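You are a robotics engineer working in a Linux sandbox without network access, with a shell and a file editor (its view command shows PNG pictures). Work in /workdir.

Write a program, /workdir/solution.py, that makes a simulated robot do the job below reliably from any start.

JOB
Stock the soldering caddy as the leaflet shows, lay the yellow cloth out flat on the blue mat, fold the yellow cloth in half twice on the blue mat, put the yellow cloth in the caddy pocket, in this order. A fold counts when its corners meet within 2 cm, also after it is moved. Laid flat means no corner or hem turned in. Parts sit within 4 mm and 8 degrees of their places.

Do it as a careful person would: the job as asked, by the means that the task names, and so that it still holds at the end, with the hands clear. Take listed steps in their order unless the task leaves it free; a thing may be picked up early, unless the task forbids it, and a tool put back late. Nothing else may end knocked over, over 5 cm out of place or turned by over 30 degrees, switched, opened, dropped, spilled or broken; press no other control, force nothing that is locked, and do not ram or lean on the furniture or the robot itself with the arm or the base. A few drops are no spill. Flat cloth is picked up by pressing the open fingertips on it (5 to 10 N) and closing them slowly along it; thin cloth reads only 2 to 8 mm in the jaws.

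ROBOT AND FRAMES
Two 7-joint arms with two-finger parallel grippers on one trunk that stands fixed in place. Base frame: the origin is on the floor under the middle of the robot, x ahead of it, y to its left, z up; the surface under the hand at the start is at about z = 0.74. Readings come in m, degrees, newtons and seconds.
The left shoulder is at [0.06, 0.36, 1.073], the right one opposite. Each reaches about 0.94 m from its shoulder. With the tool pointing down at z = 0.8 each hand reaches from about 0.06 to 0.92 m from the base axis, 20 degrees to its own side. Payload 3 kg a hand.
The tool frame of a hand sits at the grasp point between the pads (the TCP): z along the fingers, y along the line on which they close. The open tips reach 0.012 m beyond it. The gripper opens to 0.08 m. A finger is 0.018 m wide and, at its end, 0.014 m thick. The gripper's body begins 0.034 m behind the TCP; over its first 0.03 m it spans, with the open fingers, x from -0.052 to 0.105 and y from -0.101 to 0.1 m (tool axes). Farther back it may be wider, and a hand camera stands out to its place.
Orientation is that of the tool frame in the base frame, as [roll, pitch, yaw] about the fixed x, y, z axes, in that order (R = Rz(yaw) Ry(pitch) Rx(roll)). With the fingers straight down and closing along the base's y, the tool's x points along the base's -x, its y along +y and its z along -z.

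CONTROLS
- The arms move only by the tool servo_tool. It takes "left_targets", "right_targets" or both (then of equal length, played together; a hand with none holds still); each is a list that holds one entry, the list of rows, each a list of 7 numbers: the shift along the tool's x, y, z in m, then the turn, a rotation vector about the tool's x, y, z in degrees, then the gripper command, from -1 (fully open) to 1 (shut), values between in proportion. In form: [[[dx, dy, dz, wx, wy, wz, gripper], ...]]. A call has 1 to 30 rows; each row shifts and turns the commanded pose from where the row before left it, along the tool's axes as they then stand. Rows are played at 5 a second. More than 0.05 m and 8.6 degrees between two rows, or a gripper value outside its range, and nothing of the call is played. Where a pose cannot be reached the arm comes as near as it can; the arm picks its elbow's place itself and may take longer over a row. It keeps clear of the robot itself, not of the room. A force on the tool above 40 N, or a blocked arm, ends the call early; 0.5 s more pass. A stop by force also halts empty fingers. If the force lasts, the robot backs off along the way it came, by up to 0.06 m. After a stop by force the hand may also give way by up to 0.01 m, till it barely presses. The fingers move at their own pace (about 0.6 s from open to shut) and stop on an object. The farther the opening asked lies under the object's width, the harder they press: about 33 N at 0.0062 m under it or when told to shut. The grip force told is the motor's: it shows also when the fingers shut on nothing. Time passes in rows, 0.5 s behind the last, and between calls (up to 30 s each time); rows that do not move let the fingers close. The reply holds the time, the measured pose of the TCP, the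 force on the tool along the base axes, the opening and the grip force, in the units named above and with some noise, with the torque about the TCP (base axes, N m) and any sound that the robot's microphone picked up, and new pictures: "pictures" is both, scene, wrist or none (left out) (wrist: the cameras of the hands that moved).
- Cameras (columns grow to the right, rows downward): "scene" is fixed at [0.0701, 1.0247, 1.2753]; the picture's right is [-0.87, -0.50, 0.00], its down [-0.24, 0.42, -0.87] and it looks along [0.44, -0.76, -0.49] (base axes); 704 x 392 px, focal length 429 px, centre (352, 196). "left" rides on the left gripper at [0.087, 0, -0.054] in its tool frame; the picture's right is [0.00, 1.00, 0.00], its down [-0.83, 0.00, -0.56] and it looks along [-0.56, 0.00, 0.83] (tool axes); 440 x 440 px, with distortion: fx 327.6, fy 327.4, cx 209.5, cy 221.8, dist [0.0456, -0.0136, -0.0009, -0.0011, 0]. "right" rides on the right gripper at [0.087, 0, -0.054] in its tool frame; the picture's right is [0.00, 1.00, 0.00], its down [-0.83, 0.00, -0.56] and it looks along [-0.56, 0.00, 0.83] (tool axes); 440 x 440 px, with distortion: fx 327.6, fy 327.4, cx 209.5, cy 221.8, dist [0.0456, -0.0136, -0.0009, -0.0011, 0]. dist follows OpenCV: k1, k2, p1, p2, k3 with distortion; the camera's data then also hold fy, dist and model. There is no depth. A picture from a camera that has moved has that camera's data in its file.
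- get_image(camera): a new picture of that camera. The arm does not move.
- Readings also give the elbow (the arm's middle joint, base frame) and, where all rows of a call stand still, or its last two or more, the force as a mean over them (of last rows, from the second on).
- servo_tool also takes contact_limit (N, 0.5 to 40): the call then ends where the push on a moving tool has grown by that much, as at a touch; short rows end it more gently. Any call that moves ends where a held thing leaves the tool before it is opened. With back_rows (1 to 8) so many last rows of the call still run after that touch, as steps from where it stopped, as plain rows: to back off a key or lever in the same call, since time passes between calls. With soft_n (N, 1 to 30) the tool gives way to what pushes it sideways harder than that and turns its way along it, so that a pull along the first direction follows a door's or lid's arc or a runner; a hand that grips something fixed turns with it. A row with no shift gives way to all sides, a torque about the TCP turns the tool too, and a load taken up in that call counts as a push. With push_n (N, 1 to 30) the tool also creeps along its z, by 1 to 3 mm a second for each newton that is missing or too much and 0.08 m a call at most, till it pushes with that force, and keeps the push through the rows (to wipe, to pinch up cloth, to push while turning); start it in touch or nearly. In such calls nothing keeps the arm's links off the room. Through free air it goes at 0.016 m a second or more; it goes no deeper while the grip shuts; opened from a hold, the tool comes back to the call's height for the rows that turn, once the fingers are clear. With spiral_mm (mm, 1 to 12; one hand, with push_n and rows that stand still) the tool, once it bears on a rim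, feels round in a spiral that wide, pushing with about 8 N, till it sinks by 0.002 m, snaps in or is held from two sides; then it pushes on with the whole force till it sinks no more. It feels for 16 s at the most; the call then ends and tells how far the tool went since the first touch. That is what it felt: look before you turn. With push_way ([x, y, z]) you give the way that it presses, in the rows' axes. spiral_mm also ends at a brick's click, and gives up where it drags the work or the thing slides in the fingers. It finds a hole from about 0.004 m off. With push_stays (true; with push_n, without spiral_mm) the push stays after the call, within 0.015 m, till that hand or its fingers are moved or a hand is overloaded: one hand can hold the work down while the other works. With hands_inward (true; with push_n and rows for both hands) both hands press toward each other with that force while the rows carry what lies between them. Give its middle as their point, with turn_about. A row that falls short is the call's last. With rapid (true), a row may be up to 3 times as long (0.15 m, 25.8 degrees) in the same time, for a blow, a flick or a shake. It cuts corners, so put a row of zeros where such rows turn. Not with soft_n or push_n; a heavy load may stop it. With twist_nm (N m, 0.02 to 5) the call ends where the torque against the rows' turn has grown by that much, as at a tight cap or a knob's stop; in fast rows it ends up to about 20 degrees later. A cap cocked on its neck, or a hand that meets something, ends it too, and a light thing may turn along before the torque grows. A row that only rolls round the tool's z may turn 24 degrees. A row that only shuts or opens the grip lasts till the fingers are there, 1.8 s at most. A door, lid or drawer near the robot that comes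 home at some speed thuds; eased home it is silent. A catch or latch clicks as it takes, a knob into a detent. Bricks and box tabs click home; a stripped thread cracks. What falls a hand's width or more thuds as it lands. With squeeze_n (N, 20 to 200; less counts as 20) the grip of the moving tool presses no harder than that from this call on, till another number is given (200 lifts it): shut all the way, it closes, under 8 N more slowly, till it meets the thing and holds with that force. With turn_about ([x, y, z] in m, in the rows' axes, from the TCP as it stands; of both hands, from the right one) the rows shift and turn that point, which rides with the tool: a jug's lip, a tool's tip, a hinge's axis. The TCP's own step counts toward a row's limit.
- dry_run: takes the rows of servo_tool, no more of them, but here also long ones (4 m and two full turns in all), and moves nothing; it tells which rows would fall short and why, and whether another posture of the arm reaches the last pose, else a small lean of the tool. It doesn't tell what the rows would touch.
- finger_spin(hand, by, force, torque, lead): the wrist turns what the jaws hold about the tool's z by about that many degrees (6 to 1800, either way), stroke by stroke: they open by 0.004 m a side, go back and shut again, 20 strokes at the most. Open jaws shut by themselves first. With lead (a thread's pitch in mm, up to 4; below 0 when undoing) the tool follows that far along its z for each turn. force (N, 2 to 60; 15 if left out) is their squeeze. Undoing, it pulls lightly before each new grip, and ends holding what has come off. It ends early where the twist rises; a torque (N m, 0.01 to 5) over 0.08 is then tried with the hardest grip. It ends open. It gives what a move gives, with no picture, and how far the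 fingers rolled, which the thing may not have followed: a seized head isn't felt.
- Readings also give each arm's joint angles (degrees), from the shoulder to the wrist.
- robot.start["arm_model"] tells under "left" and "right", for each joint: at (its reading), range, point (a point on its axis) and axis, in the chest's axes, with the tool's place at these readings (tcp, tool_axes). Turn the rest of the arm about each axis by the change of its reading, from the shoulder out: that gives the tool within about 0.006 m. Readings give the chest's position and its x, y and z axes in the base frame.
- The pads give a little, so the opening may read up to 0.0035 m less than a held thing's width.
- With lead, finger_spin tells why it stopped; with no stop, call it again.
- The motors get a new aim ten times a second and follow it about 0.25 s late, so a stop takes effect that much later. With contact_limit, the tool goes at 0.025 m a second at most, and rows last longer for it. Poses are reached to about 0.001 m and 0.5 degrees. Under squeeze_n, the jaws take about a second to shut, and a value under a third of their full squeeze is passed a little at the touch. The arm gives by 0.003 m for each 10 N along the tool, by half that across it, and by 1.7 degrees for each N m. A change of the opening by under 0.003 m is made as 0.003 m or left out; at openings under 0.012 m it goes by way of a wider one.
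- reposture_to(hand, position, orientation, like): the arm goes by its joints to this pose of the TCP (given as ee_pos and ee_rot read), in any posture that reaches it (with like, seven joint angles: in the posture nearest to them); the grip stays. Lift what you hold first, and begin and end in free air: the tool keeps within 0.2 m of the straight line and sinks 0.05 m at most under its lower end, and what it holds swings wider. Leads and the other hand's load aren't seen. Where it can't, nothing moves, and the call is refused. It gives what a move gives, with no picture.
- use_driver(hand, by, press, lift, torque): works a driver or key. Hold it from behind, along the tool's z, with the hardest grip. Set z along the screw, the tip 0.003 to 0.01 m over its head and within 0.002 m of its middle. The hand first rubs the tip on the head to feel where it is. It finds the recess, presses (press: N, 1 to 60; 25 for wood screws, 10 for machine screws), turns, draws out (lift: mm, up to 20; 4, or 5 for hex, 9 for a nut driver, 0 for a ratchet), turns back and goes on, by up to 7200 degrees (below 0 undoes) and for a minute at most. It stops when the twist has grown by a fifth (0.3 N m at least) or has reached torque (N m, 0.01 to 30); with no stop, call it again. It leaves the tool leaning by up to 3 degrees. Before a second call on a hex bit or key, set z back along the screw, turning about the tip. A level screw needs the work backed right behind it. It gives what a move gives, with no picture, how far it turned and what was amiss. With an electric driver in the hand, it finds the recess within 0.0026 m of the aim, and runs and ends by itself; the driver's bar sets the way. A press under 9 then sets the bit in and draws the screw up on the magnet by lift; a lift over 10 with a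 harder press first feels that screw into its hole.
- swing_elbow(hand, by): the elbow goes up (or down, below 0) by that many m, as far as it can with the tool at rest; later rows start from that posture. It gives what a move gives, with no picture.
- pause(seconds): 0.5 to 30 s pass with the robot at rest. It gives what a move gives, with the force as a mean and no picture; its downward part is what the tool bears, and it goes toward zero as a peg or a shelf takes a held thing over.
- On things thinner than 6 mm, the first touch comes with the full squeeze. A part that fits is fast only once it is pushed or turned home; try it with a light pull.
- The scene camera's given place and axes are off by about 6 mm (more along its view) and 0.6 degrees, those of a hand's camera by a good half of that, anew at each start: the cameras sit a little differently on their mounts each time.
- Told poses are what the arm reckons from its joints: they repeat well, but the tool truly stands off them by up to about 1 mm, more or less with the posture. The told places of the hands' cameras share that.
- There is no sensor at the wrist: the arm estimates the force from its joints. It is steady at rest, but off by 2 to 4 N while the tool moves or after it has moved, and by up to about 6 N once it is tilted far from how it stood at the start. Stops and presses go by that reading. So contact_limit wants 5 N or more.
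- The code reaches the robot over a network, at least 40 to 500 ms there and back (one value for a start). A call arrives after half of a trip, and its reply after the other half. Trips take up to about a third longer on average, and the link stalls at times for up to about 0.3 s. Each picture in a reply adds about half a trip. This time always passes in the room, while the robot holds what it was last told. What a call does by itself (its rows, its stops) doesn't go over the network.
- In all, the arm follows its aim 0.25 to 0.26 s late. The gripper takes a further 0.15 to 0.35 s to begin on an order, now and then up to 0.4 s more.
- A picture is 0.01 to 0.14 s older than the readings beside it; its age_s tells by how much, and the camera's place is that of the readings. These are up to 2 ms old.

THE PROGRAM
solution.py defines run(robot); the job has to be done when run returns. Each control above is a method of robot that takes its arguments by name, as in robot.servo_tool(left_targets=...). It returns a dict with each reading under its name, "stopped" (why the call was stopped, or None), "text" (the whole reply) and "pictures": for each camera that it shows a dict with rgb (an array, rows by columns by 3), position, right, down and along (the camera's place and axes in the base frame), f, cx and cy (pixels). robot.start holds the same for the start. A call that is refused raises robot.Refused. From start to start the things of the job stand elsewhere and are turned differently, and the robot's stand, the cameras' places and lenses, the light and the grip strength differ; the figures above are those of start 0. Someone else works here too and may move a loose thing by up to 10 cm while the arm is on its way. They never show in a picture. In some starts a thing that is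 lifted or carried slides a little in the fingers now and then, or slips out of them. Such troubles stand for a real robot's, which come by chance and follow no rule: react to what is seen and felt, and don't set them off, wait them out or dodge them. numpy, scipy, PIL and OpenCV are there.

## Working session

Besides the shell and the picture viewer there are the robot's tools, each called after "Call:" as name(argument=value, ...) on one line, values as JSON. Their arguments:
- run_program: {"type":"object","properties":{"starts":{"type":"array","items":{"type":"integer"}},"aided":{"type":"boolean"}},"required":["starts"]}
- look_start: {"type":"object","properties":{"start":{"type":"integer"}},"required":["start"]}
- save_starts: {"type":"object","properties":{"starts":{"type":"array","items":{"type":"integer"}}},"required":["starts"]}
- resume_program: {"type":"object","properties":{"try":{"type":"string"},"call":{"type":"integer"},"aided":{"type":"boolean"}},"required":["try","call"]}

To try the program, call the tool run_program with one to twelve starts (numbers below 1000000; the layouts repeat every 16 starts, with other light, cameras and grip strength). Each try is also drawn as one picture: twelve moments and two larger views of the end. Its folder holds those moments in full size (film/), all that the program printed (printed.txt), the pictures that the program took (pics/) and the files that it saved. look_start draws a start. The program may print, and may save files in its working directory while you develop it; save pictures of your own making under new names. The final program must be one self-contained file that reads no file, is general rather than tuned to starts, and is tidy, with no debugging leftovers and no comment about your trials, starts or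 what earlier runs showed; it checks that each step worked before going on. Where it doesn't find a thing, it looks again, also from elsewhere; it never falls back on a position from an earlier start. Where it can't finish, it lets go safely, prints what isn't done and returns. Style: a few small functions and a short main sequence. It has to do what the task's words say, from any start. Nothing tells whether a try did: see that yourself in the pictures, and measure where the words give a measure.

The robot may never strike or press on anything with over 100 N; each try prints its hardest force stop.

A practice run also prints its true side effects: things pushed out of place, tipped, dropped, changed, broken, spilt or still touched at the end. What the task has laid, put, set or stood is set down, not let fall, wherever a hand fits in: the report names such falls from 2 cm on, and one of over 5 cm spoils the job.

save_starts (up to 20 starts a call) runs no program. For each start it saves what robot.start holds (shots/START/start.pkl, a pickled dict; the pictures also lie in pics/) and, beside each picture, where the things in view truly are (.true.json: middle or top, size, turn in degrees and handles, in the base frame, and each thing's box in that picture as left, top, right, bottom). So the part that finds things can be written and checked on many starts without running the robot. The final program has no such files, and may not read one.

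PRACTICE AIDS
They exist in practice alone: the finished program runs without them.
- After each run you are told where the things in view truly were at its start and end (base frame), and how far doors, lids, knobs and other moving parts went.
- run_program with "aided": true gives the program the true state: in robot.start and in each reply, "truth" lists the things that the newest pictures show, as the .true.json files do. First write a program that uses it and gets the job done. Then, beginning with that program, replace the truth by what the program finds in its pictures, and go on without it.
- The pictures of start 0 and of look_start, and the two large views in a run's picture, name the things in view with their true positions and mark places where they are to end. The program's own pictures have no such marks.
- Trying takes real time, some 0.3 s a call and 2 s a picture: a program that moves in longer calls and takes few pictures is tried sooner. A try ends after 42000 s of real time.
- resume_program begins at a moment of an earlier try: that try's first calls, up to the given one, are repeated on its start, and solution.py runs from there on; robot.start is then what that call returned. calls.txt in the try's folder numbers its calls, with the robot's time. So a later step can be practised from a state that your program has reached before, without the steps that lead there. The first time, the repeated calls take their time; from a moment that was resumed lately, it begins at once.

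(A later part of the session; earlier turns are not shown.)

Call:
run_program(starts=[0], aided=true)

```text
start 0: the program ran to its end; ended at 19 s after 13 calls; force stops 0; side effects: none; picture: runs/002_start0/film.png
truly, at the start (base frame, m): cleaner bottle middle [0.698, 0.386, 0.796], turned -94.0 degrees; flux bottle middle [0.765, 0.28, 0.78], turned 42.0 degrees; solder paste jar middle [0.619, 0.386, 0.772], turned -90.0 degrees; solder tube middle [0.535, 0.329, 0.789], turned -87.0 degrees; tip tinner pot middle [0.555, 0.386, 0.767], turned -90.0 degrees; solder mask bottle middle [0.407, 0.283, 0.752], turned 90.0 degrees; swab box middle [0.486, 0.417, 0.788], turned 84.0 degrees; braid box middle [0.491, 0.32, 0.776], turned -90.0 degrees; yellow cloth middle [0.544, -0.3, 0.756], its own corners [[0.636, -0.247, 0.742], [0.602, -0.327, 0.741], [0.504, -0.332, 0.741], [0.467, -0.223, 0.741]], 32% lying open; blue mat top [0.795, 0.095, 0.74], turned 90.0 degrees; caddy pocket top [0.585, 0.041, 0.754], turned -90.0 degrees; soldering caddy middle [0.585, 0.104, 0.761], turned -90.0 degrees; caddy board middle [0.585, 0.17, 0.75], turned -90.0 degrees; caddy leaflet middle [0.909, -0.014, 0.873], turned -92.0 degrees
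truly, at the end (base frame, m): cleaner bottle middle [0.698, 0.386, 0.796], turned -94.0 degrees; flux bottle middle [0.765, 0.28, 0.78], turned 42.0 degrees; solder paste jar middle [0.619, 0.386, 0.772], turned -90.0 degrees; solder tube middle [0.535, 0.329, 0.789], turned -87.0 degrees; tip tinner pot middle [0.555, 0.386, 0.767], turned -90.0 degrees; solder mask bottle middle [0.407, 0.283, 0.752], turned 90.0 degrees; swab box middle [0.486, 0.417, 0.788], turned 84.0 degrees; braid box middle [0.491, 0.32, 0.776], turned -90.0 degrees; yellow cloth middle [0.544, -0.3, 0.756], its own corners [[0.636, -0.247, 0.742], [0.602, -0.327, 0.741], [0.504, -0.332, 0.741], [0.467, -0.223, 0.741]], 32% lying open; blue mat top [0.795, 0.095, 0.74], turned 90.0 degrees; caddy pocket top [0.585, 0.041, 0.754], turned -90.0 degrees; soldering caddy middle [0.585, 0.104, 0.761], turned -90.0 degrees; caddy board middle [0.585, 0.17, 0.75], turned -90.0 degrees
0.7795, 0.0993, 0.9601] [179.8, 24.9, -180.0] None 9.9
right [ 0.56 -0.2   1.05] [0.5602, -0.1997, 1.0491] [-180.0, 0.4, -179.7] None 12.5
left [0.56 0.2  0.95] [0.5588, 0.1999, 0.9512] [-180.0, -33.8, 179.7] None 14.1
left [0.56 0.2  0.87] [0.5601, 0.2001, 0.8687] [-179.9, -34.3, -179.9] None 15.4
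left [0.56 0.3  1.1 ] [0.5598, 0.3005, 1.1012] [-179.8, -34.0, -179.8] None 17.4
right [ 0.5 -0.3  1.1] [0.5006, -0.3001, 1.1009] [179.7, -34.0, -180.0] None 19.0
{'stopped': None, 'text': 'every row is in reach', 'every row is in reach': '', 'truth': [{'name': 'cleaner bottle', 'centre': [0.698, 0.386, 0.796], 'size': [0.04, 0.04, 0.092], 'yaw': -94.0, 'tilt': 0, 'foot_top_z': [0.75, 0.842]}, {'name': 'flux bottle', 'centre': [0.765, 0.28, 0.78], 'size': [0.028, 0.028, 0.081], 'yaw': 42.0, 'tilt': 0, 'foot_top_z': [0.74, 0.821]}, {'name': 'solder paste jar', 'centre': [0.619, 0.386, 0.772], 'size': [0.034, 0.034, 0.044], 'yaw': -90.0, 'tilt': 0, 'foot_top_z': [0.75, 0.794]}, {'name': 'solder tube', 'centre': [0.535, 0.329, 0.789], 'size': [0.02, 0.02, 0.078], 'yaw': -87.0, 'tilt': 0, 'foot_top_z': [0.75, 0.828]}, {'name': 'tip tinner pot', 'centre': [0.555, 0.386, 0.767], 'size': [0.045, 0.045, 0.035], 'yaw': -90.0, 'tilt': 0, 'foot_top_z': [0.75, 0.785]}, {'name': 'solder mask bottle', 'centre': [0.407, 0.283, 0.752], 'size': [0.024, 0.024, 0.072], 'yaw': 90.0, 'tilt': 90, 'foot_top_z': [0.735, 0.768]}, {'name': 'swab box', 'centre': [0.486, 0.417, 0.788], 'size': [0.042, 0.024, 0.076], 'yaw': 84.0, 'tilt': 0, 'foot_top_z': [0.75, 0.826]}, {'name': 'braid box', 'centre': [0.491, 0.32, 0.776], 'size': [0.048, 0.018, 0.052], 'yaw': -90.0, 'tilt': 0, 'foot_top_z': [0.75, 0.802]}, {'name': 'yellow cloth', 'centre': [0.544, -0.3, 0.756], 'corners': [[0.467, -0.223, 0.741], [0.486, -0.403, 0.749], [0.624, -0.31, 0.746], [0.612, -0.225, 0.764]], 'top_z': 0.791, 'own_corners': [[0.636, -0.247, 0.742], [0.602, -0.327, 0.741], [0.504, -0.332, 0.741], [0.467, -0.223, 0.741]], 'lies_open': 0.32}, {'name': 'blue mat', 'top': [0.795, 0.095, 0.74], 'size': [1.181, 0.79], 'yaw': 90.0},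 {'name': 'caddy pocket', 'top': [0.585, 0.041, 0.754], 'size': [0.2, 0.202], 'yaw': -90.0}, {'name': 'soldering caddy', 'centre': [0.585, 0.104, 0.761], 'size': [0.336, 0.212, 0.022], 'yaw': -90.0, 'tilt': 0, 'foot_top_z': [0.75, 0.772]}, {'name': 'caddy board', 'centre': [0.585, 0.17, 0.75], 'size': [0.5, 0.27, 0.02], 'yaw': -90.0, 'tilt': 0, 'foot_top_z': [0.74, 0.76]}], 'pictures': {}}
True
```

```bash
cd /workdir; ls runs runs/002_start0 runs/002_start0/pics; head -c 5000 runs/002_start0/printed.txt; cat runs/002_start0/calls.txt | cut -c1-200
```

```text
runs:
002_start0

runs/002_start0:
calls.txt
film
film.png
pics
printed.txt
solution.py

runs/002_start0/pics:
000_left.json
000_left.png
000_right.json
000_right.png
000_scene.json
000_scene.png
001_right.json
001_right.png
002_right.json
002_right.png
003_right.json
003_right.png
004_right.json
004_right.png
006_right.json
006_right.png
007_right.json
007_right.png
008_right.json
008_right.png
009_right.json
009_right.png
011_left.json
011_left.png
012_left.json
012_left.png
013_left.json
013_left.png
014_right.json
014_right.png
014_scene.json
014_scene.png
/workdir/runs/002_start0 ['.link', 'solution.py', 'printed.txt', 'pics'] ['Refused', '__class__', '__delattr__', '__dict__', '__dir__', '__doc__', '__eq__', '__firstlineno__', '__format__', '__ge__', '__getattr__', '__getattribute__', '__getstate__', '__gt__', '__hash__', '__init__', '__init_subclass__', '__le__', '__lt__', '__module__', '__ne__', '__new__', '__reduce__', '__reduce_ex__', '__repr__', '__setattr__', '__sizeof__', '__static_attributes__', '__str__', '__subclasshook__', '__weakref__', '_answer', '_n', 'start']
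right [ 0.68 -0.01  1.  ] [0.6795, -0.0101, 0.9999] [-179.8, 20.0, 179.9] None 1.6
t: 1.6
left_ee_pos: [0.6005, 0.2992, 0.9954]
left_ee_rot: [-180.0, 0.0, -179.8]
left_ft_force: [-1.1, -1.1, -0.4]
left_ft_torque: [0.13, 0.07, -0.01]
left_grip_width: 0.08
left_gripper_force: 0.0
left_joint angles: [4.3, 4.4, 2.1, 124.9, -0.2, 50.7, 6.7]
left_elbow: [0.166, 0.349, 1.3822]
right_ee_pos: [0.6795, -0.0101, 0.9999]
right_ee_rot: [-179.8, 20.0, 179.9]
right_ft_force: [-2.7, -1.6, -0.2]
right_ft_torque: [0.19, -0.4, -0.04]
right_grip_width: 0.08
right_gripper_force: 0.0
right_joint angles: [28.5, 24.7, 2.6, 100.3, -18.2, 39.1, 43.4]
right_elbow: [0.2401, -0.258, 1.3258]
right joints allow a turn about the tool's z of: [110.0, -270.0]
chest position: [-0.0003, -0.0, 1.0729]
chest axes: [[1.0, 0.0, 0.0002], [0.0, 1.0, 0.0001], [-0.0002, -0.0001, 1.0]]
right [ 0.74 -0.12  0.88] [0.7409, -0.1193, 0.8802] [179.9, 25.1, -179.9] None 3.2
right [ 0.78 -0.12  0.96] [0.7801, -0.1204, 0.9593] [-180.0, 25.0, 180.0] None 4.5
right [0.74 0.   0.88] [0.7397, -0.0003, 0.8803] [-179.9, 25.1, 179.9] None 5.9
right [0.78 0.   0.96] [0.78, -0.0001, 0.96] [180.0, 24.9, 180.0] None 7.1
right [0.74 0.1  0.88] [0.74, 0.1008, 0.8812] [179.9, 25.0, 179.9] None 8.5
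right [0.78 0.1  0.96] [0.7795, 0.0993, 0.9601] [179.8, 24.9, -180.0] None 9.9
right [ 0.56 -0.2   1.05] [0.5602, -0.1997, 1.0491] [-180.0, 0.4, -179.7] None 12.5
left [0.56 0.2  0.95] [0.5588, 0.1999, 0.9512] [-180.0, -33.8, 179.7] None 14.1
left [0.56 0.2  0.87] [0.5601, 0.2001, 0.8687] [-179.9, -34.3, -179.9] None 15.4
left [0.56 0.3  1.1 ] [0.5598, 0.3005, 1.1012] [-179.8, -34.0, -179.8] None 17.4
right [ 0.5 -0.3  1.1] [0.5006, -0.3001, 1.1009] [179.7, -34.0, -180.0] None 19.0
{'stopped': None, 'text': 'every row is in reach', 'every row is in reach': '', 'truth': [{'name': 'cleaner bottle', 'centre': [0.698, 0.386, 0.796], 'size': [0.04, 0.04, 0.092], 'yaw': -94.0, 'tilt': 0, 'foot_top_z': [0.75, 0.842]}, {'name': 'flux bottle', 'centre': [0.765, 0.28, 0.78], 'size': [0.028, 0.028, 0.081], 'yaw': 42.0, 'tilt': 0, 'foot_top_z': [0.74, 0.821]}, {'name': 'solder paste jar', 'centre': [0.619, 0.386, 0.772], 'size': [0.034, 0.034, 0.044], 'yaw': -90.0, 'tilt': 0, 'foot_top_z': [0.75, 0.794]}, {'name': 'solder tube', 'centre': [0.535, 0.329, 0.789], 'size': [0.02, 0.02, 0.078], 'yaw': -87.0, 'tilt': 0, 'foot_top_z': [0.75, 0.828]}, {'name': 'tip tinner pot', 'centre': [0.555, 0.386, 0.767], 'size': [0.045, 0.045, 0.035], 'yaw': -90.0, 'tilt': 0, 'foot_top_z': [0.75, 0.785]}, {'name': 'solder mask bottle', 'centre': [0.407, 0.283, 0.752], 'size': [0.024, 0.024, 0.072], 'yaw': 90.0, 'tilt': 90, 'foot_top_z': [0.735, 0.768]}, {'name': 'swab box', 'centre': [0.486, 0.417, 0.788], 'size': [0.042, 0.024, 0.076], 'yaw': 84.0, 'tilt': 0, 'foot_top_z': [0.75, 0.826]}, {'name': 'braid box', 'centre': [0.491, 0.32, 0.776], 'size': [0.048, 0.018, 0.052], 'yaw': -90.0, 'tilt': 0, 'foot_top_z': [0.75, 0.802]}, {'name': 'yellow cloth', 'centre': [0.544, -0.3, 0.756], 'corners': [[0.467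, -0.223, 0.741], [0.486, -0.403, 0.749], [0.624, -0.31, 0.746], [0.612, -0.225, 0.764]], 'top_z': 0.791, 'own_corners': [[0.636, -0.247, 0.742], [0.602, -0.327, 0.741], [0.504, -0.332, 0.741], [0.467, -0.223, 0.741]], 'lies_open': 0.32}, {'name': 'blue mat', 'top': [0.795, 0.095, 0.74], 'size': [1.181, 0.79], 'yaw': 90.0}, {'name': 'caddy pocket', 'top': [0.585, 0.041, 0.754], 'size': [0.2, 0.202], 'yaw': -90.0}, {'name': 'soldering caddy', 'centre': [0.585, 0.104, 0.761], 'size': [0.336, 0.212, 0.022], 'yaw': -90.0, 'tilt': 0, 'foot_top_z': [0.75, 0.772]}, {'name': 'caddy board', 'centre': [0.585, 0.17, 0.75], 'size': [0.5, 0.27, 0.02], 'yaw': -90.0, 'tilt': 0, 'foot_top_z': [0.74, 0.76]}], 'pictures': {}}
True
1 1.6 s servo_tool
2 3.2 s servo_tool
3 4.5 s servo_tool
4 5.9 s servo_tool
5 7.1 s servo_tool
6 8.5 s servo_tool
7 9.9 s servo_tool
8 12.5 s servo_tool
9 14.1 s servo_tool
10 15.4 s servo_tool
11 17.4 s servo_tool
12 19.0 s servo_tool
13 19.1 s dry_run
```

View /workdir/runs/002_start0/film.png

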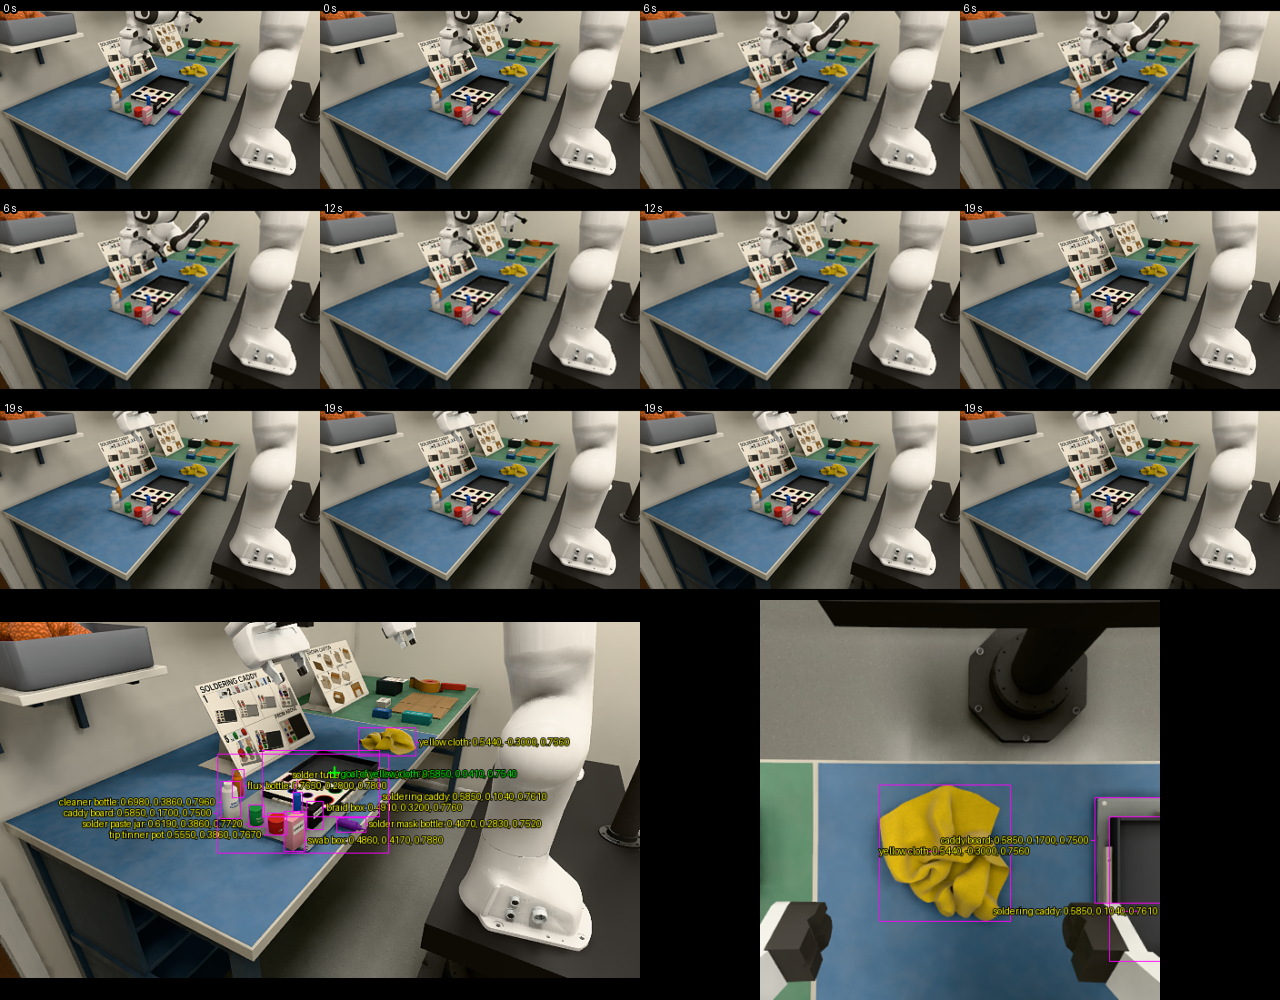

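```bash
cd /workdir; python3 -c "
import cv2,numpy as np
L=lambda n: cv2.resize(cv2.imread(f'runs/002_start0/pics/{n}.png')[::-1,::-1],None,fx=1.3,fy=1.3,interpolation=cv2.INTER_CUBIC)
cv2.imwrite('v/a.png',np.vstack([np.hstack([L('008_right'),L('006_right'),L('003_right')]),np.hstack([L('007_right'),L('004_right'),L('002_right')])]))
cv2.imwrite('v/b.png',np.vstack([np.hstack([L('001_right'),L('011_left')]),np.hstack([L('012_left'),L('013_left')])]))
"
```

```text
(no output)
```

View /workdir/v/a.png

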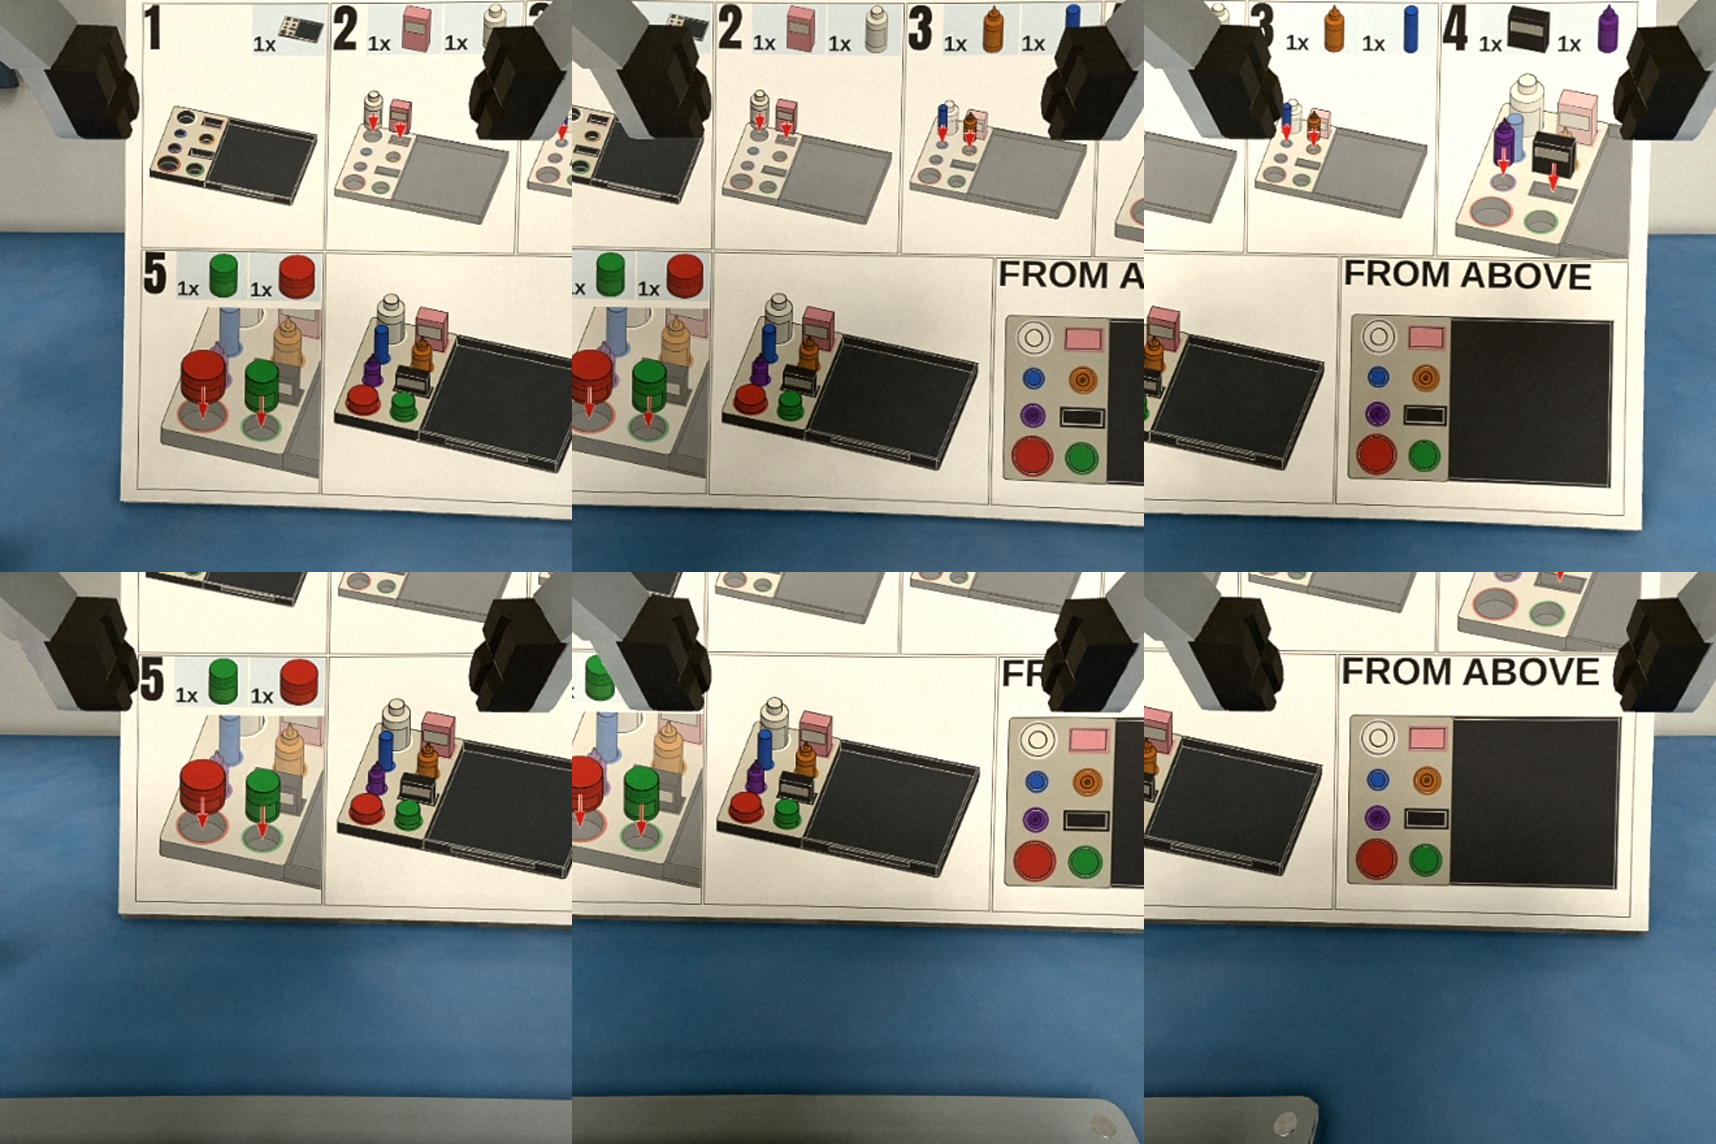

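View /workdir/v/b.png

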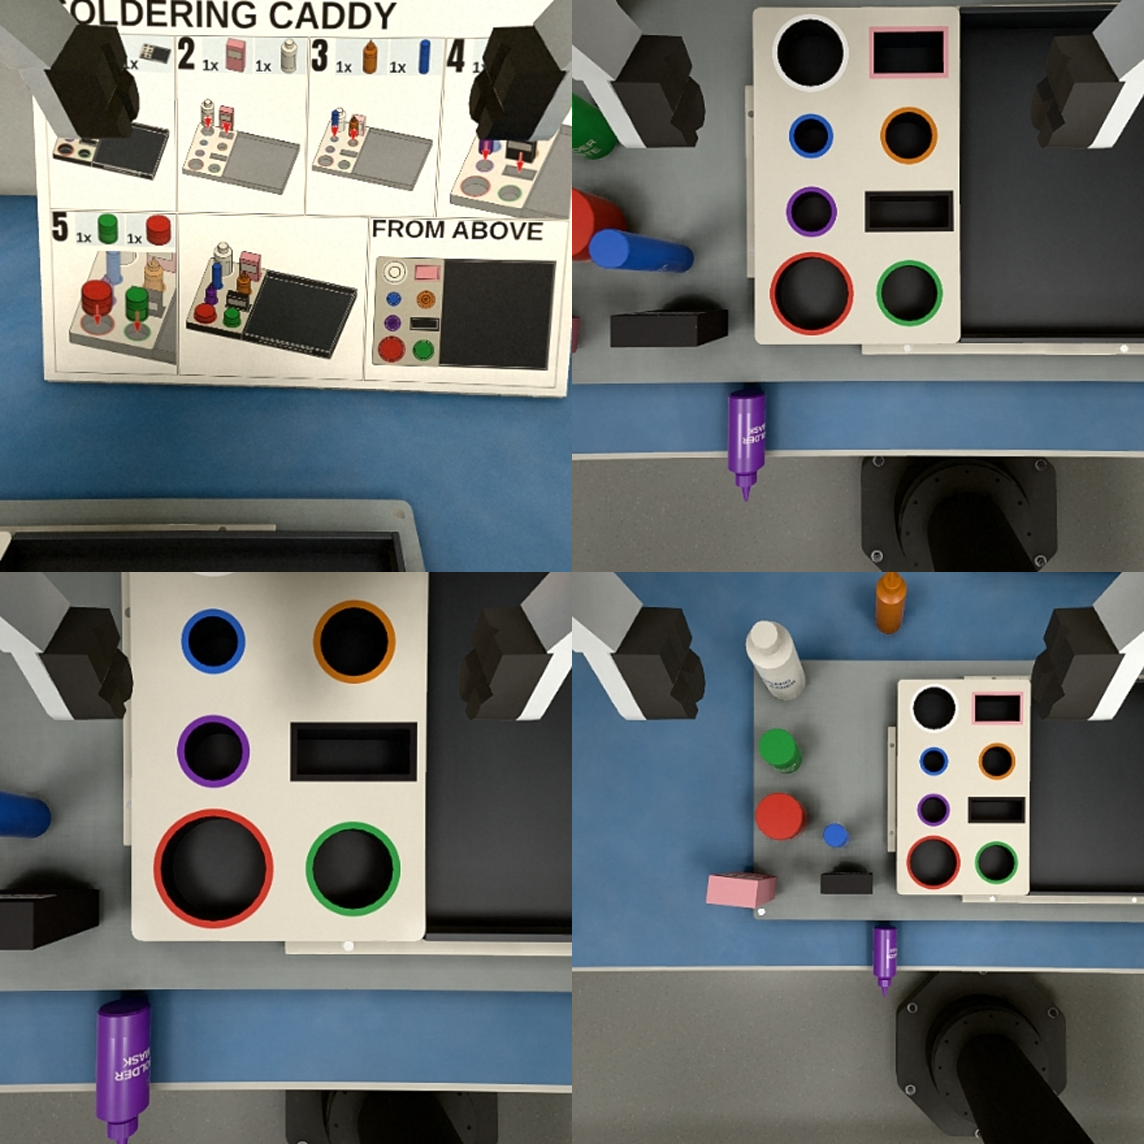

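```bash
mkdir -p /workdir/src /workdir/exp; cd /workdir
cat > build.sh <<'EOF'
#!/bin/bash
cd /workdir; for f in "$@"; do cat $f; echo; echo; done > solution.py; python3 -m py_compile solution.py && wc -l solution.py
EOF
chmod +x build.sh
cat > src/core0.py <<'EOF'
import itertools
import cv2
import numpy as np
from scipy import ndimage
from scipy.optimize import least_squares
from scipy.spatial.transform import Rotation

UP = np.array([0.0, 0.0, 1.0])
DOWN = np.diag([-1.0, 1.0, -1.0])

def unit(v):
    v = np.asarray(v, float)
    return v / max(np.linalg.norm(v), 1e-12)

def turn(axis, degrees):
    return Rotation.from_rotvec(unit(axis) * np.radians(degrees)).as_matrix()

def tool(yaw=0.0, pitch=0.0, roll=0.0):
    """Fingers down, turned by yaw; pitch > 0 swings the tips toward the camera's side."""
    return turn(UP, yaw) @ turn([1, 0, 0], roll) @ turn([0, 1, 0], pitch) @ DOWN

def split(R):
    axis = np.cross(-UP, R[:, 2])
    lean = unit(axis) * np.degrees(np.arctan2(np.linalg.norm(axis), -R[2, 2]))
    flat = Rotation.from_rotvec(-lean, degrees=True).as_matrix() @ R @ DOWN
    yaw = np.degrees(np.arctan2(flat[1, 0], flat[0, 0]))
    return np.array([lean[0], lean[1], (yaw + 125) % 360 - 125])

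def join(a):
    return Rotation.from_rotvec([a[0], a[1], 0], degrees=True).as_matrix() @ turn(UP, a[2]) @ DOWN

class Rig:
    def __init__(self, robot):
        self.robot, self.now = robot, robot.start
        self.jaw = {h: -1.0 if self.width(h) > 0.07 else 1.0 for h in ("left", "right")}

    def pose(self, hand):
        return (np.array(self.now[hand + "_ee_pos"]),
                Rotation.from_euler("xyz", self.now[hand + "_ee_rot"], degrees=True).as_matrix())

    def width(self, hand):
        return self.now[hand + "_grip_width"]

    def force(self, hand):
        return np.array(self.now[hand + "_ft_force"])

    def play(self, tracks, pictures="none", **options):
        count = len(next(iter(tracks.values())))
        for first in range(0, count, 30):
            rows = {}
            for hand, track in tracks.items():
                p, R = self.pose(hand)
                rows[hand + "_targets"] = [[]]
                for q, S, jaw in track[first:first + 30]:
                    spin = Rotation.from_matrix(R.T @ S).as_rotvec(degrees=True)
                    rows[hand + "_targets"][0].append([float(v) for v in (*R.T @ (q - p), *spin, jaw)])
                    p, R, self.jaw[hand] = q, S, jaw
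            self.now = self.robot.servo_tool(**rows, **options, pictures=pictures if first + 30 >= count else "none")
            if self.now["stopped"]:
                break
        return self.now["stopped"]

    def move(self, speed=0.2, **kw):
        ways = {h: kw.pop(h) for h in ("left", "right") if h in kw}
        ways = {h: w if isinstance(w, list) else [w] for h, w in ways.items()}
        at = {h: np.r_[self.pose(h)[0], split(self.pose(h)[1]), self.jaw[h]] for h in ways}
        tracks = {h: [] for h in ways}
        for goals in zip(*ways.values()):
            to = {h: np.r_[g[0], at[h][3:6] if g[1] is None else split(g[1]),
                           at[h][6] if len(g) < 3 else 1 - g[2] / 0.04] for h, g in zip(ways, goals)}
            steps = max(max(np.linalg.norm((to[h] - at[h])[:3]) / (speed / 5),
                            np.linalg.norm((to[h] - at[h])[3:6]) / 7.5, 1) for h in ways)
            for s in np.linspace(0, 1, int(np.ceil(steps)) + 1)[1:]:
                for h in ways:
                    a = at[h] + s * (to[h] - at[h])
                    tracks[h].append((a[:3], join(a[3:6]), np.clip(a[6], -1, 1)))
            at = to
        return self.play(tracks, **kw)

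    def grip(self, width, hands, rows=1, **kw):
        return self.play({h: [(*self.pose(h), self.jaw[h] + (1 - width / 0.04 - self.jaw[h]) * (i + 1) / rows) for i in range(rows)] for h in hands}, **kw)
EOF
cat > exp/dbg.py <<'EOF'
import time as _time
_T0=_time.time()
def say(rig, tag, hand='right'):
    n=rig.now
    print(tag, 't',n['t'], 'real %.0f'%(_time.time()-_T0), hand[0], n[hand+'_ee_pos'], n[hand+'_ee_rot'], 'F', n[hand+'_ft_force'], 'w', n[hand+'_grip_width'], n['stopped'] or '')
def truth(rig, name='yellow cloth'):
    for t in rig.now.get('truth',[]):
        if t['name']==name: return t
def cam_pose(c, yaw=0, pitch=34.2):
    R=tool(yaw,pitch)
    return np.array(c)-R@np.array([.087,0,-.054]), R
def look_at(c, target, xhint):
    a=unit(np.array(target,float)-c); r=unit(np.cross(xhint,a)); d=np.cross(a,r)
    C=np.array([[0,1,0],[-.827,0,-.562],[-.562,0,.827]]).T
    R=np.c_[r,d,a]@C.T
    R=Rotation.from_matrix(R).as_matrix()
    return np.array(c)-R@np.array([.087,0,-.054]), R
EOF
cat > exp/e1.py <<'EOF'
def run(robot):
    rig=Rig(robot)
    rig.move(right=cam_pose([.54,-.3,1.1]),pictures='wrist'); say(rig,'look')
    c=truth(rig); print(c)
    for i in range(3):
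        rig.now=robot.servo_tool(right_targets=[[[0,0,0,0,0,0,-1]]]); say(rig,'zero')
    own=np.array(c['own_corners']); mid=np.array(c['centre'])
    k=3
    inw=unit((mid-own[k])*[1,1,0]); g=own[k]+inw*.01
    yaw=(np.degrees(np.arctan2(inw[1],inw[0]))-90+90)%180-90
    rig.move(right=[([g[0],g[1],.82],tool(yaw),.05),([g[0],g[1],.765],None)],pictures='wrist'); say(rig,'above')
    rig.move(right=([g[0],g[1],.745],None),contact_limit=6); say(rig,'touch'); print(rig.now['text'])
    rig.grip(0,['right'],rows=10,push_n=7,pictures='wrist'); say(rig,'shut'); print(rig.now['text'][-400:])
    rig.move(right=([g[0],g[1],.85],None),pictures='wrist'); say(rig,'lift'); print(truth(rig))
    rig.move(right=([.55,-.25,1.22],tool(0)),left=look_at([.55,.25,1.05],[.55,-.25,1.0],[0,0,1]),pictures='both'); say(rig,'hang'); say(rig,'hang','left'); print(truth(rig))
    for y in (45,90,135):
        rig.move(right=([.55,-.25,1.22],tool(y)))
        rig.now=robot.pause(seconds=1)
        r=robot.get_image(camera='left'); say(rig,'hang'); print([t for t in r['truth'] if 'cloth' in t['name']])
    print(r.keys())
EOF
./build.sh src/core0.py exp/dbg.py exp/e1.py
```

```text
124 solution.py
```

Call:
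run_program(starts=[0], aided=true)

```text
start 0: the program ran to its end; ended at 28 s after 18 calls; force stops 0; side effects: wiper is still touched; picture: runs/003_start0/film.png
truly, at the start (base frame, m): cleaner bottle middle [0.698, 0.386, 0.796], turned -94.0 degrees; flux bottle middle [0.765, 0.28, 0.78], turned 42.0 degrees; solder paste jar middle [0.619, 0.386, 0.772], turned -90.0 degrees; solder tube middle [0.535, 0.329, 0.789], turned -87.0 degrees; tip tinner pot middle [0.555, 0.386, 0.767], turned -90.0 degrees; solder mask bottle middle [0.407, 0.283, 0.752], turned 90.0 degrees; swab box middle [0.486, 0.417, 0.788], turned 84.0 degrees; braid box middle [0.491, 0.32, 0.776], turned -90.0 degrees; yellow cloth middle [0.544, -0.3, 0.756], its own corners [[0.636, -0.247, 0.742], [0.602, -0.327, 0.741], [0.504, -0.332, 0.741], [0.467, -0.223, 0.741]], 32% lying open; blue mat top [0.795, 0.095, 0.74], turned 90.0 degrees; caddy pocket top [0.585, 0.041, 0.754], turned -90.0 degrees; soldering caddy middle [0.585, 0.104, 0.761], turned -90.0 degrees; caddy board middle [0.585, 0.17, 0.75], turned -90.0 degrees; caddy leaflet middle [0.909, -0.014, 0.873], turned -92.0 degrees
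truly, at the end (base frame, m): cleaner bottle middle [0.698, 0.386, 0.796], turned -94.0 degrees; flux bottle middle [0.765, 0.28, 0.78], turned 42.0 degrees; solder paste jar middle [0.619, 0.386, 0.772], turned -90.0 degrees; solder tube middle [0.535, 0.329, 0.789], turned -87.0 degrees; tip tinner pot middle [0.555, 0.386, 0.767], turned -90.0 degrees; solder mask bottle middle [0.407, 0.283, 0.752], turned 90.0 degrees; swab box middle [0.486, 0.417, 0.788], turned 84.0 degrees; braid box middle [0.491, 0.32, 0.776], turned -90.0 degrees; yellow cloth middle [0.562, -0.256, 1.02], its own corners [[0.54, -0.184, 0.964], [0.603, -0.225, 0.832], [0.544, -0.255, 0.953], [0.552, -0.27, 1.208]], 15% lying open; blue mat top [0.795, 0.095, 0.74], turned 90.0 degrees; caddy pocket top [0.585, 0.041, 0.754], turned -90.0 degrees; soldering caddy middle [0.585, 0.104, 0.761], turned -90.0 degrees; caddy board middle [0.585, 0.17, 0.75], turned -90.0 degrees
angles: [15.2, 24.2, 1.4, 146.8, -4.4, 8.7, -24.2]
right_elbow: [0.2569, -0.3039, 1.327]
right joints allow a turn about the tool's z of: [190.0, -230.0]
chest position: [-0.0003, 0.0002, 1.0729]
chest axes: [[1.0, 0.0, 0.0002], [0.0, 1.0, -0.0001], [-0.0002, 0.0001, 1.0]]
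lift t 13.4 real 75 r [0.4734, -0.2306, 0.847] [-179.9, 0.0, -135.0] F [-1.7, -0.8, 0.1] w 0.002 
{'name': 'yellow cloth', 'centre': [0.542, -0.294, 0.764], 'corners': [[0.471, -0.38, 0.759], [0.56, -0.38, 0.747], [0.634, -0.246, 0.741], [0.448, -0.241, 0.844]], 'top_z': 0.848, 'own_corners': [[0.634, -0.246, 0.741], [0.602, -0.327, 0.741], [0.506, -0.331, 0.741], [0.453, -0.237, 0.832]], 'lies_open': 0.33}
hang t 16.8 real 105 r [0.5511, -0.2504, 1.221] [179.7, 0.0, -180.0] F [-1.2, -1.1, 1.4] w 0.0018 
hang t 16.8 real 105 l [0.5496, 0.1529, 1.0829] [179.7, 50.1, 89.6] F [0.0, 1.2, -1.7] w 0.08 
{'name': 'yellow cloth', 'centre': [0.54, -0.256, 1.022], 'corners': [[0.469, -0.224, 0.946], [0.47, -0.311, 0.907], [0.592, -0.293, 0.964], [0.624, -0.204, 0.947]], 'top_z': 1.221, 'own_corners': [[0.592, -0.293, 0.964], [0.534, -0.296, 0.833], [0.548, -0.243, 0.956], [0.53, -0.241, 1.206]], 'lies_open': 0.14}
hang t 20.4 real 131 r [0.5498, -0.2506, 1.2196] [-179.9, 0.0, -134.7] F [-1.4, -1.2, 0.6] w 0.0018 
[{'name': 'yellow cloth', 'centre': [0.545, -0.265, 1.02], 'corners': [[0.473, -0.297, 0.943], [0.543, -0.352, 0.904], [0.611, -0.242, 0.962], [0.545, -0.176, 0.943]], 'top_z': 1.219, 'own_corners': [[0.611, -0.242, 0.962], [0.584, -0.298, 0.832], [0.536, -0.246, 0.953], [0.529, -0.256, 1.205]], 'lies_open': 0.15}]
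hang t 23.8 real 154 r [0.5499, -0.2499, 1.2206] [180.0, 0.0, -90.4] F [-1.1, -0.1, 0.7] w 0.0018 
[{'name': 'yellow cloth', 'centre': [0.554, -0.264, 1.021], 'corners': [[0.495, -0.196, 0.944], [0.521, -0.335, 0.944], [0.609, -0.332, 0.905], [0.588, -0.203, 0.963]], 'top_z': 1.22, 'own_corners': [[0.588, -0.203, 0.963], [0.604, -0.264, 0.833], [0.537, -0.256, 0.953], [0.537, -0.267, 1.208]], 'lies_open': 0.15}]
hang t 27.6 real 179 r [0.5498, -0.2496, 1.2202] [-180.0, 0.1, -45.0] F [-1.3, 0.2, -0.2] w 0.0018 
[{'name': 'yellow cloth', 'centre': [0.562, -0.256, 1.02], 'corners': [[0.473, -0.25, 0.944], [0.602, -0.326, 0.934], [0.647, -0.277, 0.905], [0.54, -0.184, 0.964]], 'top_z': 1.221, 'own_corners': [[0.54, -0.184, 0.964], [0.603, -0.226, 0.832], [0.544, -0.255, 0.953], [0.552, -0.27, 1.208]], 'lies_open': 0.15}]
dict_keys(['stopped', 'text', 'taken', 'truth', 'pictures'])
```

```bash
cd /workdir; cat > m.py <<'EOF'
#!/usr/bin/env python3
# montage: m.py RUNPREFIX [from to] [cols] [scale] [filter]
import sys,glob,cv2,numpy as np,os
run=sorted(glob.glob('runs/'+sys.argv[1]+'*'))[0]
a=int(sys.argv[2]) if len(sys.argv)>2 else 1; b=int(sys.argv[3]) if len(sys.argv)>3 else 9999
cols=int(sys.argv[4]) if len(sys.argv)>4 else 4; sc=float(sys.argv[5]) if len(sys.argv)>5 else .8
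flt=sys.argv[6] if len(sys.argv)>6 else ''
ims=[]
for f in sorted(glob.glob(run+'/pics/*.png'),key=lambda f:(int(os.path.basename(f).split('_')[0]),f)):
    n=os.path.basename(f); k=int(n.split('_')[0])
    if not a<=k<=b or flt not in n: continue
    im=cv2.imread(f)
    if 'scene' in n:
        h=int(im.shape[0]*440/im.shape[1]); im=np.vstack([cv2.resize(im,(440,h),interpolation=cv2.INTER_AREA),np.zeros((440-h,440,3),np.uint8)])
    else: im=im[::-1,::-1]
    im=cv2.resize(im,None,fx=sc,fy=sc,interpolation=cv2.INTER_AREA if sc<1 else cv2.INTER_CUBIC)
    cv2.putText(im,n[:-4],(3,im.shape[0]-5),0,.45,(0,255,255),1); ims.append(im)
while len(ims)%cols: ims.append(ims[0]*0)
cv2.imwrite('v/m.png',np.vstack([np.hstack(ims[i:i+cols]) for i in range(0,len(ims),cols)]))
EOF
chmod +x m.py; ./m.py 003; grep -E "^(look|zero|above|touch|shut)|stopped|ended" runs/003_start0/printed.txt
```

```text
look t 1.6 real 4 r [0.5811, -0.3, 1.0067] [-180.0, -34.2, 180.0] F [-3.0, 3.4, 2.6] w 0.08 
zero t 2.4 real 6 r [0.5809, -0.3002, 1.0069] [-179.9, -34.3, 179.8] F [-2.2, 2.9, 2.7] w 0.08 
zero t 3.1 real 8 r [0.5809, -0.3002, 1.0069] [-179.9, -34.2, 179.8] F [-2.3, 2.8, 2.7] w 0.08 
zero t 3.9 real 10 r [0.5809, -0.3002, 1.0069] [-179.9, -34.3, 179.8] F [-2.2, 2.8, 2.6] w 0.08 
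above t 6.5 real 20 r [0.4748, -0.2298, 0.7646] [179.9, 0.3, -134.8] F [-1.5, -0.5, 1.9] w 0.05 
touch t 7.9 real 30 r [0.4753, -0.2294, 0.7558] [180.0, 0.3, -134.8] F [-1.8, 0.0, 2.3] w 0.05 stopped in row 1 (right hand): the force on the tool changed by as much as was asked; the commanded pose now lies on the row's line, as far along as the tool got
stopped in row 1 (right hand): the force on the tool changed by as much as was asked; the commanded pose now lies on the row's line, as far along as the tool got
shut t 12.2 real 64 r [0.4746, -0.2299, 0.754] [-179.8, 0.2, -135.0] F [-1.1, 1.0, 0.8] w 0.002 
dict_keys(['stopped', 'text', 'taken', 'truth', 'pictures'])
```

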